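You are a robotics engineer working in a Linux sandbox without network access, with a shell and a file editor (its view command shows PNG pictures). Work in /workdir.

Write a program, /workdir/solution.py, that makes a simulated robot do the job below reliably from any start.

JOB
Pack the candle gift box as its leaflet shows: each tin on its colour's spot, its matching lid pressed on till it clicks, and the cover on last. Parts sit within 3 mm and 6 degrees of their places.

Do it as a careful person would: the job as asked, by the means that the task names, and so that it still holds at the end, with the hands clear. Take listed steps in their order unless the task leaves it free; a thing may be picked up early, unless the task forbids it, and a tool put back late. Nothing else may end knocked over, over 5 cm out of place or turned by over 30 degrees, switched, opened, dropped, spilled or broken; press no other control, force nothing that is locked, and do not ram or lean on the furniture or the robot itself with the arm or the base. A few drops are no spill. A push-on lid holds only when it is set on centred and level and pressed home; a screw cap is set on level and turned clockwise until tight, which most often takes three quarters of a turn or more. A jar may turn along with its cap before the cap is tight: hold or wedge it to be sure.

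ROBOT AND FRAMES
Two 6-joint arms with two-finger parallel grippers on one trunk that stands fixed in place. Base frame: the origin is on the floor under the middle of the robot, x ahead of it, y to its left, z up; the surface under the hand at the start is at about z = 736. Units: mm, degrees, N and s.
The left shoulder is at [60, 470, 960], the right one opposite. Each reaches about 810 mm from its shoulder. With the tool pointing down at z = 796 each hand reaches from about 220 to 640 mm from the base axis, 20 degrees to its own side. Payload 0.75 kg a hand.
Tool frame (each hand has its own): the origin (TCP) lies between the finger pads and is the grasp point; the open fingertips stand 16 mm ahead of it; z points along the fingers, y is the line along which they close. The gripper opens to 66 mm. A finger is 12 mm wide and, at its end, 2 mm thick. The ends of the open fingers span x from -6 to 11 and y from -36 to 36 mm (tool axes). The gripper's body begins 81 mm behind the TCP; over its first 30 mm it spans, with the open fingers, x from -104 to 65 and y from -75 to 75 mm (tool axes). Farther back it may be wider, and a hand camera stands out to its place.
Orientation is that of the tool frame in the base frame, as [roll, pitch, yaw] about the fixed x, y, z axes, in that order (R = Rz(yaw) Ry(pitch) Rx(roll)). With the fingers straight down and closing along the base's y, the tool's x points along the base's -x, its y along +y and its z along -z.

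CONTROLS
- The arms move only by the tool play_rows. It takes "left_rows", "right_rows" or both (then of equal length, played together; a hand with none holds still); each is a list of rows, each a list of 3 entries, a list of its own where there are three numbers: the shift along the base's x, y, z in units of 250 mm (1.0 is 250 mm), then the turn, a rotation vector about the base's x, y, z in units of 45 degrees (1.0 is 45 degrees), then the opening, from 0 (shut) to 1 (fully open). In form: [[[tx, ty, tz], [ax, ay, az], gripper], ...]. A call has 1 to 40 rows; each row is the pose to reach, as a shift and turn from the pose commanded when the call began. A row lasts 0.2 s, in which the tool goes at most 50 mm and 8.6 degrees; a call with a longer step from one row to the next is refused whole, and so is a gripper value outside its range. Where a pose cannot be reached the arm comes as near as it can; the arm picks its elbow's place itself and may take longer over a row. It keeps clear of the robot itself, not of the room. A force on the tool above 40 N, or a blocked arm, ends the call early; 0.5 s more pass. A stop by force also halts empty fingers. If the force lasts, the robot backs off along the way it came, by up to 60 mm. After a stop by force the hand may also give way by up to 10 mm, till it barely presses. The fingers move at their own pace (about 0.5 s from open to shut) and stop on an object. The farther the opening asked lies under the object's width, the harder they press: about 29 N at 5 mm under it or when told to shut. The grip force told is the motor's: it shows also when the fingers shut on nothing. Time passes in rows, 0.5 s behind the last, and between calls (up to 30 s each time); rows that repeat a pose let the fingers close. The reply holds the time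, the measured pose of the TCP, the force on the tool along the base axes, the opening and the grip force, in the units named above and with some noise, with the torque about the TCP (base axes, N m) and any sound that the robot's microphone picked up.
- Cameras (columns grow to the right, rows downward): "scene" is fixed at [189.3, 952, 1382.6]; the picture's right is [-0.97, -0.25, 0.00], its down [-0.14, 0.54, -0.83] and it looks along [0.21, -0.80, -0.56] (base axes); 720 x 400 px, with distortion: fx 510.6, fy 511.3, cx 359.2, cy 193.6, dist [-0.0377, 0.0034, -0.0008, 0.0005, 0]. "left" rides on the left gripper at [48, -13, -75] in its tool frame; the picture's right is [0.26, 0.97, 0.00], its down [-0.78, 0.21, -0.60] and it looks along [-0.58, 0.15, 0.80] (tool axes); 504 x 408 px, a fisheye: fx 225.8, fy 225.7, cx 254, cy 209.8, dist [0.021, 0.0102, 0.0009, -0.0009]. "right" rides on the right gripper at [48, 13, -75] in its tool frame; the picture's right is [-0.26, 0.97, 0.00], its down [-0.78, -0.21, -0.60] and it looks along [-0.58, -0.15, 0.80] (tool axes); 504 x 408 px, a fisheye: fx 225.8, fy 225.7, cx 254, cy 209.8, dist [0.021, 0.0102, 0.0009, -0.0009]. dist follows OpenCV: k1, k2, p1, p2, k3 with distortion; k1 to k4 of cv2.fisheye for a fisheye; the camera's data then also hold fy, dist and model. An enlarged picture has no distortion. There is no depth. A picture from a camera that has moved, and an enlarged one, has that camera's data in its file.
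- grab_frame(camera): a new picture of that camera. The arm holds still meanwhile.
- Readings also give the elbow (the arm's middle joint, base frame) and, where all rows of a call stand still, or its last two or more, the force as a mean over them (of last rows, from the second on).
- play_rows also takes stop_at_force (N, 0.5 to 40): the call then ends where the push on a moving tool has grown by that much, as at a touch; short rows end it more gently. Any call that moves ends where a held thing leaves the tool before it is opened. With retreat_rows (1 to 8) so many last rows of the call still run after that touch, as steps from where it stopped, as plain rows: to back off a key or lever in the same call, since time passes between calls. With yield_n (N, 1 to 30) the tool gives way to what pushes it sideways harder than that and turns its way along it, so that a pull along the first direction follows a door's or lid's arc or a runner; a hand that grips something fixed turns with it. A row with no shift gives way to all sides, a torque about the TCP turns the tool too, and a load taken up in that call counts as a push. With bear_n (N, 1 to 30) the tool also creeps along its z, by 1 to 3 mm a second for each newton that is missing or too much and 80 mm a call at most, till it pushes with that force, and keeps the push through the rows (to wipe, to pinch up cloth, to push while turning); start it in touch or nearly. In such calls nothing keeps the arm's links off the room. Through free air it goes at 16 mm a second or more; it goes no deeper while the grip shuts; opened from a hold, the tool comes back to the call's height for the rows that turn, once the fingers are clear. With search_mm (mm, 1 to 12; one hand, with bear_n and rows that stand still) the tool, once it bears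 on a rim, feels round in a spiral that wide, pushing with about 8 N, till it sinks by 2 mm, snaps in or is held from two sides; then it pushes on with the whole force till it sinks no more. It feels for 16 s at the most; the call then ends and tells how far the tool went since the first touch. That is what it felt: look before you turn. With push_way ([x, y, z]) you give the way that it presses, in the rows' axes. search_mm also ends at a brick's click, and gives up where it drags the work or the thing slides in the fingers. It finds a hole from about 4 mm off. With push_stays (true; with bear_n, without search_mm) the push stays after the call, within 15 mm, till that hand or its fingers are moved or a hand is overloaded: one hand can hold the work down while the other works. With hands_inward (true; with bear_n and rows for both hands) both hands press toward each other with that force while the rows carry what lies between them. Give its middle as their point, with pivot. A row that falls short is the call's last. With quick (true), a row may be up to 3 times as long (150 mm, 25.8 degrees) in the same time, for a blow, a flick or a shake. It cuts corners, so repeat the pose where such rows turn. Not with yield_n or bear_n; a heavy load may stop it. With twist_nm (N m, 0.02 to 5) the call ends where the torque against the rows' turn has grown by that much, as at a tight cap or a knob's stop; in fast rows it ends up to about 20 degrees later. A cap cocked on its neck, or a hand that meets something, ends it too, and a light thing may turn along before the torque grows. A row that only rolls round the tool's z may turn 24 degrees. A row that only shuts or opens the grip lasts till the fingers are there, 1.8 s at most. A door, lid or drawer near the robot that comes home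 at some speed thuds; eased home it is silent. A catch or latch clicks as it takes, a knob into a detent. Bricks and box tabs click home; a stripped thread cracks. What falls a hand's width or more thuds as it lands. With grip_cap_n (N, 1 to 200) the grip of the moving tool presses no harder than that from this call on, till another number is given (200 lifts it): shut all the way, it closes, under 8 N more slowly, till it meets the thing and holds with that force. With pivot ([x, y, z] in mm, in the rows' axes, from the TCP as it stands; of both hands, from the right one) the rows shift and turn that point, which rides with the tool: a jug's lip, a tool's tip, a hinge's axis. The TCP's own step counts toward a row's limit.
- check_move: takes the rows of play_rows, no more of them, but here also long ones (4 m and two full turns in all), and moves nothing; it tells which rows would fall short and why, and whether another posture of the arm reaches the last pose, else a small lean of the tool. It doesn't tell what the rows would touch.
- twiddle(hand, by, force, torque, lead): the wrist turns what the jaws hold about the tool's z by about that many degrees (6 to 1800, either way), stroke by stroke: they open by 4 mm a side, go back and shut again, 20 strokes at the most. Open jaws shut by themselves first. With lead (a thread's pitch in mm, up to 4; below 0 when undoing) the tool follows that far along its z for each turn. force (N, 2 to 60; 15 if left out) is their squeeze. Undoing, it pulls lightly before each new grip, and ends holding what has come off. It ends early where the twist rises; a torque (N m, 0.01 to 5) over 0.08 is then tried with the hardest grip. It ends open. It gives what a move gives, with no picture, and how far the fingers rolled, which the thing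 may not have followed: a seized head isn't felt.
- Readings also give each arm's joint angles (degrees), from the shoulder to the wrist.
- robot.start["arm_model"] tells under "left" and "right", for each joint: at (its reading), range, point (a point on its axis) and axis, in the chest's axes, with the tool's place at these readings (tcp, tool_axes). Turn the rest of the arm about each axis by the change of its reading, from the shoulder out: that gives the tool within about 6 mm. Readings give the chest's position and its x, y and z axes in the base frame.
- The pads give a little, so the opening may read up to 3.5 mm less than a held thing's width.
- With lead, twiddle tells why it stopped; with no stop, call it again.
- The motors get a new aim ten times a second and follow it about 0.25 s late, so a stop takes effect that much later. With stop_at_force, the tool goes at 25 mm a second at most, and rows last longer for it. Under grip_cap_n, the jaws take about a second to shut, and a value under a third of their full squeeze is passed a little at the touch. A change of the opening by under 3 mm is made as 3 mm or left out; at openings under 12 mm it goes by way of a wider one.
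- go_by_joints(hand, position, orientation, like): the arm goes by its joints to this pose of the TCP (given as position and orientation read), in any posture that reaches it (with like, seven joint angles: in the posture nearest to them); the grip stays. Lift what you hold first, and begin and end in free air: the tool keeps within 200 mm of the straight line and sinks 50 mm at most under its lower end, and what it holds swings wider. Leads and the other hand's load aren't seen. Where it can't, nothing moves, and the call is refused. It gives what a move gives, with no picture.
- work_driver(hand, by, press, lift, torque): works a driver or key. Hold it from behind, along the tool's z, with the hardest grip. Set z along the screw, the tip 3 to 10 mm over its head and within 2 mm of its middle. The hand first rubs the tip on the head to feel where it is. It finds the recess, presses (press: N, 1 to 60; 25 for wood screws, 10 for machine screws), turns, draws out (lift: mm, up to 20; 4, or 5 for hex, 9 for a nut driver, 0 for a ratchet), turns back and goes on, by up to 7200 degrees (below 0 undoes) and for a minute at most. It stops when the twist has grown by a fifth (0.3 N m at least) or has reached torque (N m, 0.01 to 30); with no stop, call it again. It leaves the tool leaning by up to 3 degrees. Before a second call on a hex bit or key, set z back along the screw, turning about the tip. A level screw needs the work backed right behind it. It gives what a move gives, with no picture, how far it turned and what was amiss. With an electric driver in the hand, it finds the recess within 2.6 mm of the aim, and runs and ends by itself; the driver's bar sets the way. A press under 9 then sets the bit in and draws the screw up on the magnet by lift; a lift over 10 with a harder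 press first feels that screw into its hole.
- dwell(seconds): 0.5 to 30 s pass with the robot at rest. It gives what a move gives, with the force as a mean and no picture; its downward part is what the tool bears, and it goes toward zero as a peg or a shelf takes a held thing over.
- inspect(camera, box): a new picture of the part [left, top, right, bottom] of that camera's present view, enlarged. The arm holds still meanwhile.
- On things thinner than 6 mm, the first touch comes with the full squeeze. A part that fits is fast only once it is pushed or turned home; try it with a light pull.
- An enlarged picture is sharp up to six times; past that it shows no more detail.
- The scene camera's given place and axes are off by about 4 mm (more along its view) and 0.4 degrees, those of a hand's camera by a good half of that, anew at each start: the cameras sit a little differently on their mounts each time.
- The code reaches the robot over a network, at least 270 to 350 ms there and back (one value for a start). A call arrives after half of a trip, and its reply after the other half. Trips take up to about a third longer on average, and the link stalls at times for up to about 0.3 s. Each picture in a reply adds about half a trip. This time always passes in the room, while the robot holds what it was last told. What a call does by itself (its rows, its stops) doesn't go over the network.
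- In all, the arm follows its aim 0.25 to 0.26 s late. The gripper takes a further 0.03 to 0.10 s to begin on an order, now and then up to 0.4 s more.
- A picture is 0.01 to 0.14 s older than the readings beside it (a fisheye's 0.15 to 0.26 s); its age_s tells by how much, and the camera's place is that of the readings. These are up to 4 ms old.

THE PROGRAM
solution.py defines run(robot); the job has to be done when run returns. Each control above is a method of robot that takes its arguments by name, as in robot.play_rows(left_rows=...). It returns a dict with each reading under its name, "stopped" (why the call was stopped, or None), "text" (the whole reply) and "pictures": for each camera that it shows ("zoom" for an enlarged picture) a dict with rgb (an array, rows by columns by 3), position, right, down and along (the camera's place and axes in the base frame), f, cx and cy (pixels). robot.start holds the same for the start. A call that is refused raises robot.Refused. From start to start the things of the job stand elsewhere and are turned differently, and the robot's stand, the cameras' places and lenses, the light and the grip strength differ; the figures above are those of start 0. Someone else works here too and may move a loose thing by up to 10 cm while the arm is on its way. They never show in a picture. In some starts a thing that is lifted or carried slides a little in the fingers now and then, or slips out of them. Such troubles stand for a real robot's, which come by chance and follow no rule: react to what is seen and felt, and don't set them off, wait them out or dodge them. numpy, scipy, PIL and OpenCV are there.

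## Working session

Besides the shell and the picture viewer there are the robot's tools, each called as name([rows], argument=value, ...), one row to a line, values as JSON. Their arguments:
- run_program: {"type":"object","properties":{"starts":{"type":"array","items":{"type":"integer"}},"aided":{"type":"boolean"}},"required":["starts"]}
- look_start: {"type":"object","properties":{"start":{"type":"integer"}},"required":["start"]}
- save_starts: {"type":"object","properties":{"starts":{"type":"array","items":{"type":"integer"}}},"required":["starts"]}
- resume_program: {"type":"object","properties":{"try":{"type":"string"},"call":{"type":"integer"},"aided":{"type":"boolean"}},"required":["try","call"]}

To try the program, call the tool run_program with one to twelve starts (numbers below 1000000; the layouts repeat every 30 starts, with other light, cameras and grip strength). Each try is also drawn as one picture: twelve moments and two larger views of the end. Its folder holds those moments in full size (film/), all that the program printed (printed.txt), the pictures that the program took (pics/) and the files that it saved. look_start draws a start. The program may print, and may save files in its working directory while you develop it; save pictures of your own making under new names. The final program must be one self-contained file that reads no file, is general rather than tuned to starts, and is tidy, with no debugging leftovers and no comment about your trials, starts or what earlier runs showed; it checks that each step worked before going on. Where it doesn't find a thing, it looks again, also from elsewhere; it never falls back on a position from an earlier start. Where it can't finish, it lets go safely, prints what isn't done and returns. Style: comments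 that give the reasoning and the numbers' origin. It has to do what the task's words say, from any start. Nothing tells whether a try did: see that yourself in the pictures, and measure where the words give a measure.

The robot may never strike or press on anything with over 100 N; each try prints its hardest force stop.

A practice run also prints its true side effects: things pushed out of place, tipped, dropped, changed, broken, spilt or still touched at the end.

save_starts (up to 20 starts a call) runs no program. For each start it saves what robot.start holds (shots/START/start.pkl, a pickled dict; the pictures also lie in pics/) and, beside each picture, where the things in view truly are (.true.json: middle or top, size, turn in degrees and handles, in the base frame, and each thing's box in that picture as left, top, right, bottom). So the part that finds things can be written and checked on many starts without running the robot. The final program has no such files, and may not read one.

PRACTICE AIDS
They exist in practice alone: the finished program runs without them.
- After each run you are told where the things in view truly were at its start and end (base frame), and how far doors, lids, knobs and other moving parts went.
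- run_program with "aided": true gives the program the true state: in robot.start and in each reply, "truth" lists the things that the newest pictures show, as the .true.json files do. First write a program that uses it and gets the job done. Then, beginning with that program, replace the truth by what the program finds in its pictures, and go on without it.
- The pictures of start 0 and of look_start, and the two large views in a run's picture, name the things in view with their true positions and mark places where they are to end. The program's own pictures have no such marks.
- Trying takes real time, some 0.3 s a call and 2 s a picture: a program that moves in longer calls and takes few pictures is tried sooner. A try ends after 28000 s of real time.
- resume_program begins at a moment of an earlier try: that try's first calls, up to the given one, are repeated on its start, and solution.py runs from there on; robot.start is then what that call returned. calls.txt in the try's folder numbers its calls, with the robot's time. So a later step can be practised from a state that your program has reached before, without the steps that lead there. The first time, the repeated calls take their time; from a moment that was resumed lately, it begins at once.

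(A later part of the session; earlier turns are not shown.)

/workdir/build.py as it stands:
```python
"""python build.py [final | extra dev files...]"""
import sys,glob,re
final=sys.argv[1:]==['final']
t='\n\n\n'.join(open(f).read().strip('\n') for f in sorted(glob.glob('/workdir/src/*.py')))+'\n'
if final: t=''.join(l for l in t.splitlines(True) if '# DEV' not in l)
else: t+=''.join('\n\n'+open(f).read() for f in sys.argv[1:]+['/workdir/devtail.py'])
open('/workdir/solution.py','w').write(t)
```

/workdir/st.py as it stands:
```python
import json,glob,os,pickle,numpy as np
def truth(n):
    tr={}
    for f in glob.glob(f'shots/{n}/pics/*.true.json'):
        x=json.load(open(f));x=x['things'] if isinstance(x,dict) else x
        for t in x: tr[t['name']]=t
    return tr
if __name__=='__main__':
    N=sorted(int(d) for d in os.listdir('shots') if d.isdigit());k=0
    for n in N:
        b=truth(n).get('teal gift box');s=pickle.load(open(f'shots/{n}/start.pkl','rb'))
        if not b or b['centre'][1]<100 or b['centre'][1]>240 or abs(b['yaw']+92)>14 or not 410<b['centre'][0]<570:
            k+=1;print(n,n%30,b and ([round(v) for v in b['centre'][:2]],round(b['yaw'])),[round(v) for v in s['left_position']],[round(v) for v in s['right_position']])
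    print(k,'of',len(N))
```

```bash
cd /workdir && python st.py; cat src/80_job.py
```

```text
17 17 ([564, -6], -80) [346, 71, 1022] [431, -366, 1019]
50 20 ([680, -358], -135) [288, -19, 994] [327, -418, 997]
54 24 ([476, 111], -107) [277, 86, 1076] [327, -133, 1052]
59 29 ([547, 129], -108) [332, 122, 1016] [260, -126, 1072]
70 10 ([563, -393], -130) [285, -36, 952] [347, -371, 1014]
72 12 ([566, -2], -90) [285, 50, 1051] [432, -348, 1027]
80 20 ([680, -358], -135) [284, -56, 953] [294, -359, 1052]
84 24 ([476, 111], -107) [322, 149, 1031] [391, -142, 957]
89 29 ([547, 129], -108) [261, 127, 1072] [323, -141, 1040]
100 10 ([517, -217], -130) [188, 472, 914] [187, -468, 913]
109 19 ([286, 844], -45) [365, 445, 1009] [350, -1, 957]
114 24 ([476, 111], -107) [393, 140, 968] [268, -108, 1073]
119 29 ([547, 129], -108) [331, 124, 995] [374, -182, 976]
121 1 ([594, 16], -93) [282, 65, 1048] [300, -189, 1082]
130 10 ([563, -393], -130) [283, -47, 952] [349, -442, 1071]
132 12 ([566, -2], -90) [349, 56, 1034] [412, -312, 974]
137 17 ([564, -6], -80) [349, 53, 996] [377, -319, 1043]
144 24 ([476, 111], -107) [324, 142, 999] [371, -190, 1009]
149 29 ([547, 129], -108) [276, 88, 1056] [328, -128, 1046]
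220 10 ([563, -393], -130) [352, -10, 955] [375, -459, 1002]
227 17 ([564, -6], -80) [341, 90, 984] [420, -274, 1036]
257 17 ([564, -6], -80) [341, 93, 1028] [332, -254, 1048]
22 of 140
# ---------------------------------------------------------------- handling

# Close to its shoulder and this high over the table, a hand is out of everything's way.
PERCH_RADIUS, PERCH_HEIGHT = 235.0, 220.0
FINGERTIP = np.array([7.0, 0.0, 15.7])


def in_hand(body, watched=True):
    """The doubt about a held thing; the pads fix it along their own line.

    The hand's own camera cannot tell a thing's tilt, and sees a divider only edge on.
    Unless the other hand watches, it is best to trust the grip in these.
    """
    if body.kind == "divider":
        return spread(1.5, 0.4, 1.5, 1, 1.5, 0.7) * (1 if watched else 0.1)
    return spread(2, 1, 2, *((1.5, 2.5) if watched else (0.4, 0.4)), 0 if body.colour else 1.5)


class Hands:
    """The single actions: looking, taking, setting down and pressing."""

    def __init__(self, robot):
        self.scene = scene = Scene(robot)
        self.robot, self.world, self.arms, self.planner = robot, scene.world, scene.arms, Planner(scene)

    def perch(self, arm, yaw=0):
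        above = flat(*arm.shoulder[:2], self.scene.table.local[2, 3] + PERCH_HEIGHT, yaw)
        return above @ pose((PERCH_RADIUS, 0, 0), STRAIGHT_DOWN)

    def other(self, arm):
        return self.arms["left" if arm.hand == "right" else "right"]

    def travel(self, arm, goal):
        arm.go(*self.planner.route(arm, goal))

    def park(self, arm):
        goal = self.perch(arm)
        if norm(goal[:3, 3] - arm.pose[:3, 3]) > 30:
            self.travel(arm, goal)

    def make_way(self, arm, point):
        """Park the other arm, unless it is a good way off on its own side."""
        side = 1 if arm.hand == "left" else -1
        if side * (point[1] - self.other(arm).pose[1, 3]) < 330:
            self.park(self.other(arm))

    # -- looking

    def survey(self):
        """Find the box, then view the table round it with both hands, which also calibrates them."""
        scene, planner = self.scene, self.planner
        for hand, arm in self.arms.items():
            scene.digest(scene.take(arm, self.robot.start["pictures"][hand]))
        for arm in self.arms.values():
            arm.go(self.perch(arm))
        for yaw, arm in itertools.product((0, 35, -35, 70, -70), self.arms.values()):
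            if not scene.box.known:
                arm.go(raised(self.perch(arm, yaw), 80))
                scene.look(arm)
        if not scene.box.known:
            raise Trouble("the box is nowhere to be seen")
        for arm in sorted(self.arms.values(), key=lambda a: norm(a.shoulder - scene.box.pose[:3, 3])):
            # Till the leaflet is found, it is taken to stand right behind the box.
            planner.mark_ends(scene.leaflet.pose if scene.leaflet.known else scene.box.pose @ flat(0, BOX_HALF[1]))
            self.park(self.other(arm))
            for view in planner.varied_views(arm, self.spots((-110, -30)), 7):
                with contextlib.suppress(Trouble):  # one view more or less does not matter
                    self.travel(arm, view)
                    scene.look(arm)
        scene.calibrate()

    def spots(self, depths):
        """Spots along the table, so far behind the box. A view takes in some 200 mm round its spot."""
        return apply(self.scene.box.pose, grid(range(-240, 401, 160), depths, 0))

    def glance(self, point, turn=0):
        """Look at a spot with whichever hand gets nearest; gives a list of at most one picture."""
        for distance, lean in GLANCES:
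            for arm in sorted(self.arms.values(), key=lambda a: norm(a.shoulder - point)):
                goal = self.planner.viewpoint(arm, point, distance, lean, turn)
                if goal is not None:
                    self.make_way(arm, goal[:3, 3])
                    arm.opening = 1.0
                    self.travel(arm, goal)
                    return [self.scene.look(arm)]
        return []

    def find(self, body, seat):
        """Look for a thing where it last was, then all over the table.

        A thing with a seat is one that is handled: it may have fallen over, or into that seat.
        """
        scene, last = self.scene, apply(body.pose, body.middle)

        def fallen(hint, least):
            if seat is None or not pictures:
                return None
            hints = [hint, body.pose if body.known and not body.astray else None, seat.pose]
            return scene.seek_fallen(body, pictures, [T for T in hints if T is not None], least)

        note('FIND', body.name, last)  # DEV
        # Far from the kit there may be a wall or other people's things.
        kit = [*self.planner.ground, *(b.pose[:2, 3] for b in scene.things if b.known and b is not scene.leaflet)]
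        spots = [spot for spot in self.spots((-150, 10, 170)) if norm(kit - spot[:2], axis=1).min() < 130]
        spots.sort(key=lambda spot: norm((spot - last)[:2]))
        for spot in ([last] if body.known else []) + spots:
            pictures = self.glance(spot)
            if not pictures:
                continue
            if scene.seen(body) and not body.upset:
                return
            # One view can only hint at how a thing lies; it takes others to be sure.
            T = fallen(None, POSSIBLE)
            if T is None and spot is not last:
                continue
            pictures = pictures if T is None else []
            for turn in (40, -40, 0):
                if len(pictures) < 3:
                    pictures += self.glance(spot if T is None else apply(T, body.middle), turn)
                if scene.seen(body) and not body.upset:
                    return
            T = fallen(T, LIKELY)
            if T is not None:
                scene.adopt(body, T, pictures)
                return
            if body.parent is scene.box:    # it was seen to go in, and it lies nowhere near: it is hidden
                body.astray = False
                return
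        raise Trouble(f"the {body.name} is nowhere to be seen")

    def post_watcher(self, arm, seat):
        """Have the other hand's camera face a seat from the side; gives that arm or None."""
        watcher = self.other(arm)
        for distance, lean in WATCHES:
            goal = self.planner.viewpoint(watcher, seat.pose[:3, 3], distance, lean)
            if goal is not None and norm(goal[:3, 3] - arm.pose[:3, 3]) > 230:
                if norm(goal[:3, 3] - watcher.pose[:3, 3]) > 15:
                    self.travel(watcher, goal)
                return watcher
        return None

    # -- taking

    def clasp(self, body, move):
        """Close the fingers on a thing as planned; gives its pose in the hand."""
        scene, (_, arm, grip, held, _) = self.scene, move
        tool = self.planner.stance(arm, body, held, body.pose, grip.gap)[1]
        if tool is None:
            raise Trouble(f"the {body.name} cannot be taken as planned")
        on_body = inv(body.pose) @ tool
        clear = min(apply(body.pose, body.corners)[:, 2].max() - apply(tool, PAD)[2], 20) + 9
        # The fingers come down on either side of the thing, also if it is tilted.
        way = unit(UP - tool[2, 1] * tool[:3, 1])

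        def goal(height):
            return pose(way * height) @ body.pose @ on_body @ inv(arm.tool.local)

        def look():
            scene.look(arm)
            # A thing that has fallen over may show nothing but bare metal, which tells nothing.
            there = scene.seen(body, SHADED) or tilt_of(body.pose) > UPRIGHT and not scene.missed(body)
            if not there or norm((body.pose @ on_body - tool)[:3, 3]) > 10:
                body.astray = not scene.seen(body)
                raise Trouble(f"the {body.name} is not where it was")

        self.make_way(arm, tool[:3, 3])
        arm.opening = 1.0
        self.travel(arm, goal(clear + 25))
        look()
        arm.opening = grip.gap / FULL_GAP
        arm.go(goal(clear), step=12, learn=0.8)
        look()
        arm.settle(goal(clear), 2.0)
        arm.go(goal(0), step=6)
        arm.settle(goal(0), 1.3)
        arm.grip(0, grip_cap_n=grip.force)
        note('gripped', body.name, arm.gap, tw(twist_to(arm.pose, goal(0))), arm.force)  # DEV
        # The pads give, so the gap reads up to 3.5 mm less than the width.
        if not max(0.6, grip.width - 3.5) < arm.gap < grip.width + 1.5:
            body.upset = body.parent is scene.table and body.kind in GRIPS
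            raise Trouble(f"the fingers did not close well on the {body.name}")
        local = inv(arm.tool.pose) @ body.pose @ on_body @ held
        local[1, 3] -= apply(local, grip.point)[1]
        return local

    def take(self, body, move):
        arm = move.arm
        self.world.put(body, arm.tool, 0.4 * in_hand(body, not body.colour), self.clasp(body, move))
        arm.held, arm.held_gap, arm.held_width, body.play = body, arm.gap, move.grip.width, in_hand(body)

    def slide(self, body, move):
        """Draw a thing over the table to a seat near by."""
        arm = move.arm
        self.clasp(body, move)
        body.astray = True
        arm.go(raised(move.seat.pose @ inv(body.pose) @ arm.pose, 0.5), step=5, learn=0)
        self.world.put(body, self.scene.table, standing(body), move.seat.local)
        arm.grip(move.grip.gap)
        arm.go(raised(arm.pose, 40), step=10, learn=0)
        arm.grip(FULL_GAP)
        self.scene.look(arm)

    # -- setting down

    def set_down(self, arm, seat, carry=True):
        """Bring the held thing to a seat, let it in, let go, and see that it sits there."""
        scene, body = self.scene, arm.held
        gap = arm.held_width + LET_GO
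        tool = self.planner.stance(arm, body, body.local, seat.pose, gap, (1, 0.5, 0.1))[1] if carry else arm.pose
        if tool is None:
            raise Trouble(f"the {body.name} cannot be put there as it is held")
        local = seat.local @ flat(0, 0, 0, yaw_of(inv(seat.pose) @ tool @ body.local))
        if not body.colour:
            local = local @ flat(0, 0, 0, -wrap(yaw_of(local) - yaw_of(seat.local), 180))
        holder = next((b for b in (scene.box, scene.rack) if b in seat.parent.lineage()), None)
        # Lids and the cover hide their seats from the hand's own camera. Tins have room to spare.
        watched = holder is scene.box and body.kind not in ("tin", "candle")

        def goal(height):
            return raised(seat.parent.pose @ local @ inv(arm.tool.local @ body.local), height)

        def look():
            pictures, seen = [], holder is None
            if watcher:
                corners = body.bounds.corners
                pictures.append(scene.peer(watcher, np.vstack([apply(body.pose, corners), apply(seat.pose, corners)])))
                note('  peer', scene.report.get(body), scene.report.get(holder), 'off', tw(twist_to(np.eye(4), inv(seat.parent.pose @ local) @ body.pose)))  # DEV
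                seen = scene.seen(holder, SHADED)
            pictures.append(scene.look(arm))
            note('  own', scene.report.get(body), scene.report.get(seat.parent), 'off', tw(twist_to(np.eye(4), inv(seat.parent.pose @ local) @ body.pose)), 'slid', arm.held and tw(twist_to(first, body.local)), arm.gap, arm.force)  # DEV
            if arm.held and not (seen or scene.seen(holder, SHADED)) and (watcher or scene.missed(holder)):
                holder.astray = True
                raise Trouble(f"the {holder.name} is not where it was")
            return pictures

        def follow():
            self.world.loosen(body, 0.3 * in_hand(body, watcher))
            look()

        first = body.local  # DEV
        if carry:
            arm.go(raised(arm.pose, 25), step=10, learn=0.8)
        watcher = self.post_watcher(arm, seat) if watched else None
        if carry:
            if not watcher:
                self.make_way(arm, seat.pose[:3, 3])
            self.travel(arm, goal(seat.mouth + 22))
            if watched:     # this hand may only now have left the best place to watch from
                watcher = self.post_watcher(arm, seat)
            self.world.loosen(body, in_hand(body, watcher))
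            look()
            arm.go(goal(seat.mouth + 6), step=8, learn=0.8)
        follow()
        self.let_in(arm, seat, goal, follow)
        if seat.middle:
            self.true_up(arm, seat, follow)

        arm.held = None
        on_table = seat.parent is scene.table
        off = apply(inv(seat.parent.pose) @ body.pose, body.middle) - apply(local, body.middle)
        shift = flat(*off[:2]) if on_table or seat.middle else np.eye(4)
        play = seat.play if not on_table else standing(body) if tilt_of(local) < 1 else anyhow(body)
        self.world.put(body, seat.parent, play, shift @ local)
        arm.grip(gap, grip_cap_n=200)
        arm.go(raised(arm.pose, 28 if tilt_of(local) < 1 else 45), step=10, learn=0)
        arm.grip(FULL_GAP)
        if seat.parent is scene.box:
            scene.packed(body)
        pictures = look()
        found = scene.gauge(body, pictures[::-1] if body.kind == "divider" else pictures)
        note('placed', body.name, np.array(seat.error(body, body.pose)))  # DEV
        if on_table:    # unless it stands on its foot, it may have toppled or rolled
            body.upset = found is None or tilt_of(local) > 1
        elif found is None or not seat.takes(body, body.parent.pose @ found):
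            self.unseat(body, found)
            raise Trouble(f"the {body.name} does not sit right")

    def put_by(self, arm):
        """The last resort: lower a held thing onto whatever is under it, and let go."""
        height = np.inf
        while arm.pose[2, 3] < height - 1.5:
            height = arm.pose[2, 3]
            arm.go(raised(arm.pose, -7), step=7, learn=0)
        self.unseat(arm.held)
        arm.held = None
        arm.grip(arm.held_width + LET_GO + 4, grip_cap_n=200)
        arm.back_off(50)

    def unseat(self, body, local=None):
        """Give up what is assumed about a thing, so that it is looked at afresh."""
        T = body.parent.pose @ (body.local if local is None else local)
        self.world.put(body, self.scene.table, anyhow(body), inv(self.scene.table.pose) @ T)
        body.astray = body.upset = True

    def let_in(self, arm, seat, goal, follow):
        """Line the held thing up and lower it in stages; where it catches, lift and try again.

        The arm yields 1 mm to 1.4 N, so a stage of 9 mm presses with 13 N at most.
        """
        body, on_table = arm.held, seat.parent is self.scene.table
        for attempt in range(8 if body.kind == "divider" else 4):
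            arm.settle(goal(seat.mouth + 2), seat.within, 6)
            for height in [*np.arange(seat.mouth - 9, 4, -9), 0.7 if seat.middle else -1.5]:
                arm.go(goal(height), step=20, learn=0)
                short = arm.pose[2, 3] - goal(height)[2, 3]
                note('  down', float(height), 'short', float(short), arm.force)  # DEV
                if short > 7 or short > 4 and arm.force[2] > 4.5:
                    break
            else:
                if arm.pose[2, 3] - goal(0)[2, 3] > 2:
                    arm.push(apply(arm.pose, PAD), -4 * UP)
                    note('  shove', arm.pose[2, 3] - goal(0)[2, 3], arm.force)  # DEV
            for holder in (self.scene.box, self.scene.rack):
                if holder in seat.parent.lineage():
                    self.world.loosen(holder, 0.4 * standing(holder))
            follow()
            _, height, turn = seat.error(body, body.pose)
            # On the bare table, what stops a thing early can only be its own lowest corner.
            if height < seat.proud + 6 * attempt * on_table and (on_table or turn < 5):
                return
            note('BLOCKED')  # DEV
            arm.go(goal(seat.mouth + 7), step=8, learn=0)
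            follow()
        raise Trouble(f"the {body.name} does not go in")

    def true_up(self, arm, seat, follow):
        """Shift a thing that is in, and still held, to the middle of its compartment."""
        body, box = arm.held, self.scene.box
        for _ in range(4):
            offset = (apply(box.pose, (*seat.middle, 0)) - apply(body.pose, body.middle))[:2]
            note('  true', offset)  # DEV
            if norm(offset) < 1.1:
                return
            arm.edge(flat(*offset, 0.5 - seat.error(body, body.pose)[1]) @ arm.pose, 0.9)
            if body.kind == "lid":      # it takes its tin along
                seat.parent.local = flat(*(inv(box.pose) @ body.pose)[:2, 3], BOX_FLOOR)
            follow()

    def press(self, arm, lid):
        """Press on a lid's middle with the shut fingertips, harder and harder till it clicks."""
        axes, top = arm.pose[:3, :3], apply(lid.pose, UP * LID_HEIGHT)

        def goal(height):
            return pose(top + UP * height, axes) @ pose(-FINGERTIP)

        arm.grip(0)
        arm.go(goal(8), step=8, learn=0.8)
        arm.settle(goal(3), 1.5)
        # Push fits take up to about 25 N, and the robot stops at 40 N.
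        for force in (7, 12, 18, 24, 29, 34):
            if not arm.clicked:
                arm.push(top, arm.force * (0.3, 0.3, 1) - UP * force)
                note('PUSH', force, arm.force, tw(twist_to(goal(0), arm.pose)))  # DEV
        arm.go(goal(22), step=10, learn=0)
        arm.grip(FULL_GAP)
```

look_start(start=50)

```text
t: 0.0
left_position: [288.0, -18.6, 993.8]
left_orientation: [178.7, -0.6, 179.7]
left_ft_force: [-1.1, 0.9, -0.4]
left_wrist_torque: [-0.01, -0.03, 0.02]
left_finger_gap: 66.0
left_gripper_force: 0.0
left_joint angles: [65.0, 43.4, 0.0, 35.7, 0.1, 102.3, 64.7]
left_elbow: [166.1, 244.2, 1137.1]
right_position: [326.8, -418.1, 997.0]
right_orientation: [-179.7, -1.0, 179.9]
right_ft_force: [0.3, -1.1, -0.6]
right_wrist_torque: [0.0, 0.0, 0.01]
right_finger_gap: 66.0
right_gripper_force: 0.1
right_joint angles: [11.1, -14.3, 0.0, 117.5, -0.1, 77.8, 11.1]
right_elbow: [43.9, -473.1, 1264.9]
chest position: [-0.0, 0.0, 960.0]
chest axes: [[1.0, -0.0004, 0.0], [0.0004, 1.0, 0.0], [0.0, 0.0, 1.0]]
pictures: runs/038_start50/pics/000_scene.png, runs/038_start50/pics/000_right.png, runs/038_start50/pics/000_left.png
```

```bash
cd /workdir && python -c "
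from st import *
for n in (50,80,20,100,70):
  print(n)
  for k,t in truth(n).items(): print('  ',k,[round(v) for v in t['centre']],round(t.get('yaw',0)))
" | head -120; cat src/50_arm.py
```

```text
50
   teal gift box [680, -358, 758] -135
   long divider [777, -84, 761] -136
   short divider [727, -32, 761] -136
   purple candle tin [584, -606, 763] -173
   pink candle tin [395, -554, 763] -153
   yellow candle tin [535, -672, 763] -140
   green candle tin [522, -549, 763] -122
   blue candle tin [602, -509, 763] -111
   orange candle tin [465, -611, 763] -88
   long matchbox [640, -211, 763] -154
   teal box cover [863, -181, 770] -125
   purple tin lid [446, -381, 749] -140
   pink tin lid [466, -495, 749] -138
   yellow tin lid [332, -483, 749] -124
   green tin lid [536, -270, 749] -135
80
   teal gift box [680, -358, 757] -135
   long divider [777, -83, 760] -136
   short divider [727, -31, 760] -136
   purple candle tin [584, -606, 762] -173
   pink candle tin [395, -554, 762] -153
   yellow candle tin [535, -672, 762] -140
   green candle tin [522, -549, 762] -122
   blue candle tin [603, -509, 762] -111
   orange candle tin [465, -611, 762] -88
   long matchbox [640, -211, 762] -154
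   teal box cover [863, -180, 769] -125
   purple tin lid [446, -381, 748] -140
   pink tin lid [466, -495, 748] -138
   yellow tin lid [332, -482, 748] -124
   green tin lid [536, -270, 748] -135
20
100
   teal gift box [517, -217, 758] -130
   long divider [613, 19, 761] -127
   short divider [555, 62, 761] -127
   purple candle tin [430, -520, 762] -156
   pink candle tin [232, -449, 762] -155
   yellow candle tin [358, -569, 762] -145
   green candle tin [348, -434, 762] -134
   blue candle tin [432, -403, 762] -95
   orange candle tin [295, -505, 762] -87
   long matchbox [427, -81, 763] -143
   teal box cover [704, -68, 770] -132
   purple tin lid [288, -280, 749] -131
   pink tin lid [291, -392, 749] -131
   yellow tin lid [169, -397, 749] -129
   green tin lid [367, -197, 749] -155
70
   teal gift box [563, -393, 760] -130
   long divider [659, -158, 762] -127
   short divider [601, -114, 762] -127
   purple candle tin [475, -696, 764] -156
   pink candle tin [278, -625, 764] -155
   yellow candle tin [403, -745, 764] -145
   green candle tin [394, -610, 764] -134
   blue candle tin [477, -579, 764] -95
   orange candle tin [341, -681, 764] -87
   long matchbox [473, -257, 764] -143
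   teal box cover [750, -245, 772] -132
   purple tin lid [333, -456, 750] -131
   pink tin lid [336, -568, 750] -131
   yellow tin lid [215, -573, 750] -129
   green tin lid [413, -374, 750] -155
# ---------------------------------------------------------------- the arms

class Trouble(Exception):
    """A step did not go as planned."""


JOINTS = [0, 1, 3, 4, 5, 6]     # the third of the seven readings belongs to no joint
WRIST_LENGTH = 200.0            # wrist to TCP, from the arm model
REACH = (180.0, 598.0)          # shoulder to wrist; the arm is straight at 606 mm
FULL_GAP = 66.0
TOUCH = 7.0                     # N upward; friction alone shows as 3 N
STRAIGHT_DOWN = np.diag([-1.0, 1.0, -1.0])
# A joint stops short of its aim by its friction, and hangs below it by its load
# (for a lever of 500 mm). Both were measured by swinging the joints to and fro.
FRICTION = radians([0.18, 0.68, 0.38, 0.12, 0.10, 0.22])
SAG = radians([0.0, 1.15, 0.7, 3.0, 1.5, 0.0])
# N mm a radian, from how far the joints gave way under a push of 35 N.
STIFFNESS = np.array([240, 240, 240, 60, 70, 60]) * 1000.0
# The cameras' places in the tool frame, as the task gives them.
LENS_PLACE = {"left": (48, -13, -75), "right": (48, 13, -75)}


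def tool_axes(yaw, lean):
    """Fingers down, camera facing yaw, the wrist leaning back from there (degrees).

    The fingers always close along a level line, so upright things stay upright.
    """
    return rot(UP * radians(yaw)) @ rot((0, -radians(lean), 0)) @ STRAIGHT_DOWN


def heading(T):
    """The yaw of tool_axes for a tool pose."""
    return degrees(np.arctan2(-T[0, 1], T[1, 1]))


def wrist_of(T):
    return T[:3, 3] - WRIST_LENGTH * T[:3, 2]


class Arm:
    """One arm. Its joints' zero errors and its camera's seat are part of the estimate."""

    solids, known = (), True

    def __init__(self, robot, world, hand):
        self.robot, self.world, self.hand = robot, world, hand
        start, model = robot.start, robot.start["arm_model"][hand]
        chest = pose(start["chest position"], squared_up(np.array(start["chest axes"]).T))
        self.zero = radians(model["at"])[JOINTS]
        self.limits = radians(model["range"])[JOINTS]
        self.points = apply(chest, np.array(model["point"])[JOINTS])
        self.axes = unit(np.array(model["axis"])[JOINTS]) @ chest[:3, :3].T
        self.home = chest @ pose(model["tcp"], squared_up(np.array(model["tool_axes"]).T))
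        self.shoulder = self.points[1]
        self.q = self.zero.copy()
        self.read(start)
        self.mount = inv(self.chain(self.q)[0]) @ Picture(self, start["pictures"][hand]).read

        self.parent = world.add("stand", [], None, pose(self.shoulder), spread(2, 2, 1, 0.6, 0.6, 0.3))
        self.offsets = np.zeros(6)
        world.enrol(self, radians([1.2, 0.7, 0.7, 3.5, 2.0, 2.0]))
        # However the joints are off, the fingertips are within some 5 mm of their reading.
        J, own = self.chain(self.q)[1][:3], np.ix_(self.index, self.index)
        world.cov[own] = inv(inv(world.cov[own]) + J.T @ J / 5 ** 2)
        self.tool = world.add("palm", [block(*b, "blind") for b in PALM], self, np.eye(4), np.zeros(6))
        self.lens = world.add("lens", [], self.tool, pose(LENS_PLACE[hand], self.mount[:3, :3]),
                              spread(1.8, 1.8, 2.2, 0.3, 0.3, 0.3))
        self.fingers = {s: world.add("finger", finger_solids(s), self.tool, np.eye(4), np.zeros(6))
                        for s in (-1, 1)}
        self.set_fingers()

        # Rows count from the commanded pose, which is not told. At the start it points
        # straight down, and the arm hangs below it by its sag.
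        aim = self.chain(self.q + self.sag(self.q))[0]
        self.command = pose(aim[:3, 3], tool_axes(heading(aim), 0))
        self.side = np.zeros(6)         # which way each joint last moved, from -1 to 1
        self.trim = np.zeros((2, 6))    # learnt extra aim, after moving down and after up
        self.opening = 1.0
        self.held, self.held_gap, self.held_width = None, 0.0, 0.0
        self.clicked = self.stopped = False

    # -- kinematics

    def chain(self, q):
        """The tool's pose, its Jacobian and the joints' axes for these angles."""
        T, points, axes = np.eye(4), [], []
        for axis, point, turn in zip(self.axes, self.points, q - self.zero):
            points.append(apply(T, point))
            axes.append(T[:3, :3] @ axis)
            R = rot(axis * turn)
            T = T @ pose(point - R @ point, R)
        T, axes = T @ self.home, np.array(axes)
        return T, np.c_[np.cross(axes, T[:3, 3] - np.array(points)), axes].T

    def solve(self, T, q):
        """Joint angles near q for a pose of the bare chain, or None."""
        q = q.copy()
        for _ in range(40):
            now, J = self.chain(q)
            error = twist_to(now, T)
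            if np.abs(error).max() < 1e-5:
                return q
            step = np.linalg.lstsq(J, error, rcond=None)[0]
            q += step * min(1.0, 0.3 / np.abs(step).max())
        return None

    def stand(self):
        return self.parent.pose @ pose(-self.shoulder)

    def true_pose(self, q):
        return self.stand() @ self.chain(q + self.offsets)[0]

    @property
    def pose(self):
        return self.true_pose(self.q)

    def sensitivity(self, points, pulls):
        (T, J), S = self.chain(self.q + self.offsets), self.stand()
        pulls, arms = pulls @ S[:3, :3], apply(inv(S), points) - T[:3, 3]
        return np.c_[pulls, np.cross(arms, pulls)] @ J

    def correct(self, change):
        self.offsets = self.offsets + change

    def lineage(self):
        return [self, self.parent]

    def stretch(self, T):
        return norm(wrist_of(T) - self.parent.local[:3, 3])

    def bearing(self, point):
        """The direction from the shoulder to a point (degrees)."""
        x, y, _ = point - self.shoulder
        return degrees(np.arctan2(y, x))

    def swivels(self, T):
        """A heading's two parts: the turn of the whole arm, and that of the hand on it."""
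        bearing = self.bearing(wrist_of(T))
        return bearing, wrap(heading(T) - bearing)

    def angles_for(self, T, near=None, margin=0.0):
        """The readings at which the tool truly has this pose, or None."""
        if near is None:    # elbow up, hand down; the two arms count their swivels opposite ways
            bearing, roll = np.sign(self.axes[0, 2]) * np.array(self.swivels(T))
            near = radians([bearing, 15, 85, 0, 80, -roll])
        q = self.solve(inv(self.stand()) @ T, near + self.offsets)
        if q is None:
            return None
        q -= self.offsets
        margin = radians(0.3 + margin)
        return q if ((q > self.limits[:, 0] + margin) & (q < self.limits[:, 1] - margin)).all() else None

    def reaches(self, T, margin=0.0):
        """In reach, and clear of the straight wrist, where it would flip (mm, degrees)."""
        if not REACH[0] < self.stretch(T) < REACH[1] - margin:
            return False
        q = self.angles_for(T, margin=0.5 + 0.35 * margin)
        return q is not None and q[4] > radians(8 + 0.4 * margin) and abs(q[3]) < radians(115 - margin)

    def sag(self, q):
        """The hand's weight acts about 120 mm behind the TCP."""
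        T, J = self.chain(q)
        return SAG * (J[2] + np.cross(J[3:].T, -120 * T[:3, 2])[:, 2]) / 500

    # -- moving

    def read(self, reply):
        h = self.hand
        T = pose(reply[h + "_position"],
                 Rotation.from_euler("xyz", reply[h + "_orientation"], degrees=True).as_matrix())
        self.q = radians(reply[h + "_joint angles"])[JOINTS]
        self.refine(T)
        self.gap = reply[h + "_finger_gap"]
        self.force = np.array(reply[h + "_ft_force"], float)

    def refine(self, T):
        """Angles are told to 0.1 degrees, a millimetre at the tool; a pose tells them finer."""
        q = self.solve(T, self.q)
        if q is not None:
            self.q = q

    def set_fingers(self):
        for side, finger in self.fingers.items():
            finger.local = pose((0, side * self.gap / 2, 0))

    def aim(self, q):
        """The pose to command so that the joints come to rest at q."""
        up = (1 + self.side) / 2
        extra = self.sag(q) + FRICTION * self.side + (1 - up) * self.trim[0] + up * self.trim[1]
        return self.chain(q + extra)[0]

    def send(self, aims, **options):
        """Play commanded poses, split up as the limits of rows and calls demand."""
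        steps, last = [], self.command
        for aim in aims:
            twist = twist_to(last, aim)
            n = int(max(norm(twist[:3]) / 48, degrees(norm(twist[3:])) / 8.4)) + 1
            steps += [twisted(last, twist * (i + 1) / n) for i in range(n)]
            last = aim
        for first in range(0, len(steps), 40):
            part = steps[first:first + 40]
            twists = [twist_to(self.command, T) for T in part]
            rows = [[(t[:3] / 250).tolist(), (degrees(t[3:]) / 45).tolist(), float(self.opening)]
                    for t in twists]
            try:
                reply = self.robot.play_rows(**{self.hand + "_rows": rows}, **options)
            except self.robot.Refused as refusal:
                raise Trouble(f"a move was refused: {refusal}") from None
            self.read(reply)
            self.set_fingers()
            self.command = part[-1]
            self.clicked |= any(sound in str(reply.get("heard")) for sound in ("snap", "click"))
            if reply["stopped"]:
                # The robot now takes the measured pose for the commanded one.
                self.command, self.stopped = self.chain(self.q)[0], True
                raise Trouble(reply["stopped"].split(";")[0])
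            if self.held and not self.holds():
                raise Trouble(f"the {self.held.name} has slipped out")
        return reply

    def holds(self):
        """Fingers that lose a thing close further."""
        return self.gap > max(0.4 * self.held_gap, self.held_gap - 6)

    def back_off(self, height):
        """Rise from a stop into free air, and tell from the joints what is commanded."""
        q = self.q
        self.send([raised(self.command, height * u) for u in (0.25, 0.5, 0.75, 1, 1, 1)])
        self.side = np.clip((self.q - q) / radians(0.3), -1, 1)
        self.command, self.stopped = self.aim(self.q), False

    def follow(self, path, rest=2, learn=0.5):
        """Go through joint angles, aiming past each joint's friction; learn from the miss."""
        aims, last = [], self.q
        for q in path:
            before = self.side
            self.side = np.clip(before + (q - last) / radians(0.08), -1, 1)
            if not aims and np.abs((self.side - before) * FRICTION).max() > radians(0.3):
                aims.append(self.aim(last))     # take up the slack, so that all start together
            aims.append(self.aim(q))
            last = q
        start = self.q
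        self.send(aims + aims[-1:] * rest)
        moved = (np.abs(self.side) == 1) & (np.ptp([start, *path], axis=0) > radians(0.25))
        miss = np.clip(last - self.q, -radians(1), radians(1)) * moved
        # A joint that never stirred lacked aim toward its goal, whichever way it was led last.
        side = np.where(np.abs(self.q - start) < radians(0.04), np.sign(miss), self.side)
        same = np.array([side < 0, side > 0])
        self.trim = np.clip(self.trim + learn * miss * np.where(same, 1, 0.4), -0.08, 0.08)

    def line(self, start, goal, step):
        """Poses from start to goal, easing in and out. The wrist goes straight, so it
        stays in reach; the tool's height changes evenly."""
        turn = sum(self.swivels(goal)) - sum(self.swivels(start))
        lean = rotvec(rot(-UP * radians(turn)) @ goal[:3, :3] @ start[:3, :3].T)
        length = max(norm(goal[:3, 3] - start[:3, 3]), 6 * np.hypot(turn, degrees(norm(lean))))
        n = int(1.3 * length / step) + 1
        poses = []
        for u in np.arange(1, n + 1) / n:
            u -= 0.3 * np.sin(2 * np.pi * u) / (2 * np.pi)
            R = rot(UP * radians(turn) * u) @ rot(lean * u) @ start[:3, :3]
            place = (1 - u) * wrist_of(start) + u * wrist_of(goal) + WRIST_LENGTH * R[:, 2]
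            place[2] = (1 - u) * start[2, 3] + u * goal[2, 3]
            poses.append(pose(place, R))
        return poses

    def go(self, *goals, step=40.0, rest=2, learn=0.5):
        """Move the tool through true poses, step mm a row at most."""
        path, q, start = [], self.q, self.pose
        for goal in goals:
            for T in self.line(start, goal, step):
                q = self.angles_for(T, q)
                if q is None:
                    raise Trouble(f"the {self.hand} arm cannot reach {T[:3, 3].round()}")
                path.append(q)
            start = goal
        self.follow(path, rest, learn)

    def settle(self, goal, within, tries=3):
        """Come to rest on a pose in free air, every joint ready to go on downward.

        An approach from the same side repeats within a millimetre, so each one is
        trimmed by the miss of the one before. After so many tries less and less is asked.
        """
        q, above = self.angles_for(goal, self.q), self.angles_for(raised(goal, 5), self.q)
        if q is None or above is None:
            raise Trouble(f"the {self.hand} arm cannot reach {goal[:3, 3].round()}")
        down = q - above
        side = np.where(np.abs(down) > radians(0.04), np.sign(down), np.where(self.side < 0, -1, 1))
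        for attempt in range(tries + 10):
            error, allowed = twist_to(self.pose, goal), within * 1.2 ** max(0, attempt - tries)
            note('  settle', attempt, tw(error))  # DEV
            if norm(error[:2]) < allowed and abs(error[2]) < 1.5 * allowed and norm(error[3:]) < allowed / 80:
                return
            if self.force[2] > TOUCH and error[2] < -2:
                raise Trouble(f"something is in the {self.hand} hand's way")
            past = np.clip(side * (self.q - q), 0, radians(0.7))
            back = side * (np.maximum(np.abs(down), radians(0.25)) + past)
            self.follow([q - back, q - back, q - back / 2, q], learn=max(0.3, 1 / (attempt + 1.5)))

    def edge(self, goal, within, tries=6):
        """Creep the last millimetres to a pose where there is no room to take a run-up."""
        for _ in range(tries):
            self.go(goal, learn=0.4)
            error = twist_to(self.pose, goal)
            note('  edge', tw(error), self.force)  # DEV
            if norm(error[:2]) < within and error[2] > -2 * within:
                return

    def grip(self, gap, **options):
        """Set the fingers' gap (mm) with the arm at rest."""
        self.opening = float(np.clip(gap / FULL_GAP, 0, 1))
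        return self.send([self.command] * 3, **options)

    def push(self, point, more):
        """Add a force at a point of the hand that is in touch, without slipping sideways."""
        torque = self.sensitivity(point[None], np.asarray(more, float)[None])[0]
        q = self.solve(self.command, self.q)
        aims = [self.chain(q + torque / STIFFNESS * u)[0] for u in (0.33, 0.67, 1, 1, 1)]
        return self.send(aims)
```

View /workdir/runs/038_start50/pics/000_scene.png

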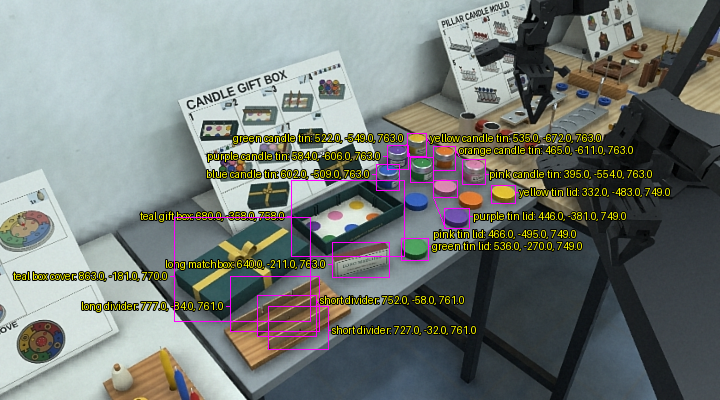

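```bash
cd /workdir && cat src/30_things.py
```

```text
# ---------------------------------------------------------------- the kit
# Sizes were measured by fitting these models to close pictures of the parts.
# Each thing's frame lies in the middle of its foot, x along its length, z up.

TABLE_Z = 738.0  # the given 736 mm, give or take the stand; refined by the cameras

# The box: x points to the matchbox pocket. Its walls are 3 mm thick.
BOX_HALF, BOX_RIM, BOX_FLOOR = (105.8, 62.2), 32.6, 3.2
WELL_X, WELL_Y, POCKET_X = (-103.0, 75.9), 59.3, (78.9, 103.0)
WELL_MIDDLE, PITCH, SPOT_RADIUS = -13.5, 60.5, 16.8
# The colours in the leaflet's order, and where their spots are printed.
COLOURS = ("orange", "blue", "green", "yellow", "pink", "purple")
SPOTS = {colour: (WELL_MIDDLE + PITCH * (1 - i % 3), PITCH * (i // 3 - 0.5))
         for i, colour in enumerate(COLOURS)}
CROSSINGS = (WELL_MIDDLE + PITCH / 2, WELL_MIDDLE - PITCH / 2)

LONG_HALF, SHORT_HALF, DIVIDER_HEIGHT = 88.5, 58.4, 27.9
RACK_SLOTS, RACK_FLOOR = (36.0, 0.0, -36.0), 5.0
TIN_RADIUS, TIN_SHOULDER, TIN_TOP, NECK_RADIUS, LABEL = 26.0, 31.0, 41.6, 24.0, (4.2, 26.2)
LID_RADIUS, LID_HEIGHT, LID_SEAT = 26.3, 13.9, 29.7
MATCHBOX_HALF, MATCHBOX_HEIGHT = (54.9, 9.8), 42.0
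COVER_HALF, COVER_TOP, BOW_TOP, COVER_SEAT = (110.6, 67.0), 34.8, 57.0, 15.2
SHEET_HALF, SHEET_LENGTH, SHEET_LEAN = 210.0, 306.0, radians(29.7)


def both(half):
    return -half, half


def box_solids():
    (x, y), walls = BOX_HALF, (0, BOX_RIM)
    solids = [block(both(x), (s * WELL_Y, s * y), walls, "teal") for s in (-1, 1)]
    solids += [block(xs, both(WELL_Y), walls, "teal")
               for xs in ((-x, WELL_X[0]), (WELL_X[1], POCKET_X[0]), (POCKET_X[1], x))]
    solids += [block(WELL_X, both(WELL_Y), (0, BOX_FLOOR), "cream"),
               block(POCKET_X, both(WELL_Y), (0, BOX_FLOOR), "teal")]
    solids += [Drum(SPOT_RADIUS, (2, BOX_FLOOR + 0.02), c, SPOTS[c]) for c in COLOURS]
    # Pairs of ribs, 3.8 mm apart and bevelled at the top, guide the dividers' ends.
    for s in (-1, 1):
        rib = [(s * 1.9, BOX_FLOOR), (s * 4.9, BOX_FLOOR), (s * 4.9, 30.1), (s * 1.9, 28.5)]
        for wall, inward in zip(WELL_X, (4.1, -4.1)):
            solids.append(Hull([(wall + d, u, z) for d in (0, inward) for u, z in rib], "teal"))
        for at, side in itertools.product(CROSSINGS, (-1, 1)):
            solids.append(Hull([(at + u, side * (WELL_Y - d), z)
                                for d in (0, 4.1) for u, z in rib], "teal"))
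    return solids


def shade_solid(x, y, half_x, half_y):
    """The dark round a packed part, where no edge of the box shows any more."""
    solid = block((x - half_x, x + half_x), (y - half_y, y + half_y), (0, 22), "shade")
    solid.points, solid.ways = solid.points[:0], solid.ways[:0]
    return solid


def divider_solids(half, notches, web):
    """A 3 mm card; at each notch only the web's heights are left."""
    ends = [-half] + [at + d for at in notches for d in both(2.0)] + [half]
    solids = [block(ends[i:i + 2], both(1.4), (0, DIVIDER_HEIGHT), "card")
              for i in range(0, len(ends), 2)]
    return solids + [block((at - 2, at + 2), both(1.4), web, "card") for at in notches]


def rack_solids():
    grooves = [block(both(half + 3), (y - 2.8, y + 2.8), (11, 12.22), "groove")
               for half, y in zip((LONG_HALF, SHORT_HALF, SHORT_HALF), RACK_SLOTS)]
    return [block(both(100), both(48), (0, 12.2), "wood")] + grooves


def tin_solids(colour):
    """Body, neck, label and wax."""
    return [Drum(TIN_RADIUS - 0.05, (0, TIN_SHOULDER), "metal"),
            Drum(NECK_RADIUS, (TIN_SHOULDER, TIN_TOP - 0.5), "metal"),
            Drum(TIN_RADIUS, LABEL, colour),
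            Drum(21.8, (TIN_TOP - 0.1, TIN_TOP), colour)]


def lid_solids(colour, z=0.0):
    return [Drum(LID_RADIUS, (z, z + LID_HEIGHT), colour)]


def matchbox_solids():
    xs, ys, top = both(MATCHBOX_HALF[0]), both(MATCHBOX_HALF[1]), MATCHBOX_HEIGHT
    strikers = [block(xs, ys, zs, "brown") for zs in ((0, 0.05), (top - 0.05, top))]
    return [block(xs, ys, (0.05, top - 0.05), "paper")] + strikers


def cover_solids():
    """Shell, two ribbons, and the bow, whose folds are not modelled."""
    (x, y), ribbon = COVER_HALF, both(9.2)
    return [block(both(x), both(y), (0, COVER_TOP), "teal"),
            block(both(x + 0.1), ribbon, (0, COVER_TOP + 0.1), "gold"),
            block(ribbon, both(y + 0.1), (0, COVER_TOP + 0.1), "gold"),
            block(both(31), both(10.5), (COVER_TOP, BOW_TOP + 1), "blind")]


def on_sheet(x, up, proud=0.0):
    """A point of the leaflet, which leans back from its foot."""
    s, c = np.sin(SHEET_LEAN), np.cos(SHEET_LEAN)
    return x, up * s - proud * c, up * c + proud * s


def leaflet_solids():
    """The sheet and its boldest drawing, the shut box from above."""
    def patch(xs, ups, proud, paint):
        return Hull([on_sheet(*p) for p in itertools.product(xs, ups, (-2, proud))], paint)
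    return [patch(both(SHEET_HALF), (0, SHEET_LENGTH), 0, "sheet"),
            patch((45, 157.5), (17, 84.5), 0.05, "teal"),
            patch((45, 157.5), (46.1, 55.5), 0.1, "gold"),
            patch((96.6, 106), (17, 84.5), 0.1, "gold")]


def finger_solids(side):
    """A finger, y counted outward from its pad: the exact tip, and the rest roughly."""
    tip = [(x, y, 15.7) for x in (-0.3, 9.6) for y in (0, 1.8)]
    tip += [(18, 0, -25), (18.1, 18.3, -25), (-14.1, 3.6, -25), (-14.1, 18.3, -25)]
    rest = [(x, y, z) for z, xs, ys in ((-14, (-13, 16.5), (-0.3, 14)), (-40, (-36, 27), (-0.5, 23)),
                                        (-54, (-36, 27), (-1, 23)), (-82, (-26, 20), (-1, 24)))
            for x in xs for y in ys]
    mirror = np.array([1, side, 1])
    knuckle = list(itertools.product((-10, 24), (15, 35), (-60, -38)))
    return [Hull(tip * mirror, "finger"), Hull(rest * mirror, "blind"), Hull(knuckle * mirror, "blind")]


# The gripper's rail, its motor, and the bracket that stands out at its back (tool axes).
PALM = (((-26, 22), (-76, 76), (-108, -81)), ((-30, 25), (-28, 28), (-215, -108)),
        ((-106, -30), (-24, 24), (-160, -100)))

# Ranges of hue (degrees), saturation and value by which a paint is searched for.
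HUES = {
    "orange": (10, 36, 0.5, 1, 0.4, 1), "yellow": (39, 64, 0.42, 1, 0.4, 1),
    "green": (100, 152, 0.28, 1, 0.25, 1), "blue": (200, 234, 0.48, 1, 0.25, 1),
    "purple": (250, 293, 0.28, 1, 0.2, 1), "pink": (297, 356, 0.15, 0.65, 0.45, 1),
    "teal": (150, 206, 0.22, 1, 0.08, 0.6), "gold": (36, 64, 0.35, 1, 0.35, 1),
    "wood": (16, 43, 0.33, 0.8, 0.25, 1), "brown": (-14, 22, 0.24, 0.62, 0.25, 0.85),
    "white": (0, 360, 0, 0.26, 0.5, 1), "card": (22, 48, 0.25, 0.62, 0.25, 1),
}


def grid(xs, ys, z):
    return np.array([(x, y, z) for x in xs for y in ys], float)


def ring(radius, z, n=10):
    a = np.linspace(0, 2 * np.pi, n, endpoint=False)
    return np.c_[radius * np.cos(a), radius * np.sin(a), np.full(n, z)]


def outline(x, y, z):
    return np.vstack([grid(np.linspace(-x, x, 7)[1:-1], both(y), z),
                      grid(both(x), np.linspace(-y, y, 5)[1:-1], z)])


def probes(body):
    """How a thing is recognised: groups of (paint, 1 if there or -1 if not, points)."""
    kind, colour = body.kind, body.colour
    if colour:
        top, radius = body.high[2], body.solids[-1].radius
        return [(colour, 1, ring(radius - 5, top)), (colour, 1, ring(9, top, 5)),
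                (colour, -1, ring(radius + 5, top, 14))]
    if kind == "box":
        spots = [(c, 1, ring(9, top, 4) + (*SPOTS[c], 0)) for c, top in body.tops.items()]
        return 2 * [("teal", 1, outline(104, 61, BOX_RIM - 6))] + spots
    if kind == "cover":
        return [("teal", 1, grid((-100, -60, -20, 20, 60, 100), (-58, -22, 22, 58), COVER_TOP)),
                ("gold", 1, grid((-100, -75, -50, 50, 75, 100), both(4), COVER_TOP)),
                ("gold", 1, grid(both(4), (-58, -40, -25, 25, 40, 58), COVER_TOP))]
    if kind == "rack":
        return [("wood", 1, outline(94, 42, 12)), ("wood", -1, outline(107, 55, 12)),
                ("wood", 1, grid((-60, 0, 60), both(18), 12))]
    if kind == "matchbox":
        return [("brown", 1, grid(np.linspace(-49, 49, 7), both(4), MATCHBOX_HEIGHT))] * 2 + [
            ("brown", -1, outline(61, 16, MATCHBOX_HEIGHT))]
    return [("teal", 1, np.array([on_sheet(x, u) for x in (53, 86, 116, 150) for u in (27, 74)])),
            ("gold", 1, np.array([on_sheet(x, 51) for x in (55, 78, 124, 148)]
                                 + [on_sheet(101, u) for u in (27, 74)])),
            ("white", 1, np.array([on_sheet(x, u) for x in (19, 35, 168, 184) for u in (27, 74)]))]
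```

```bash
cd /workdir && python build.py
```

```text
(no output)
```

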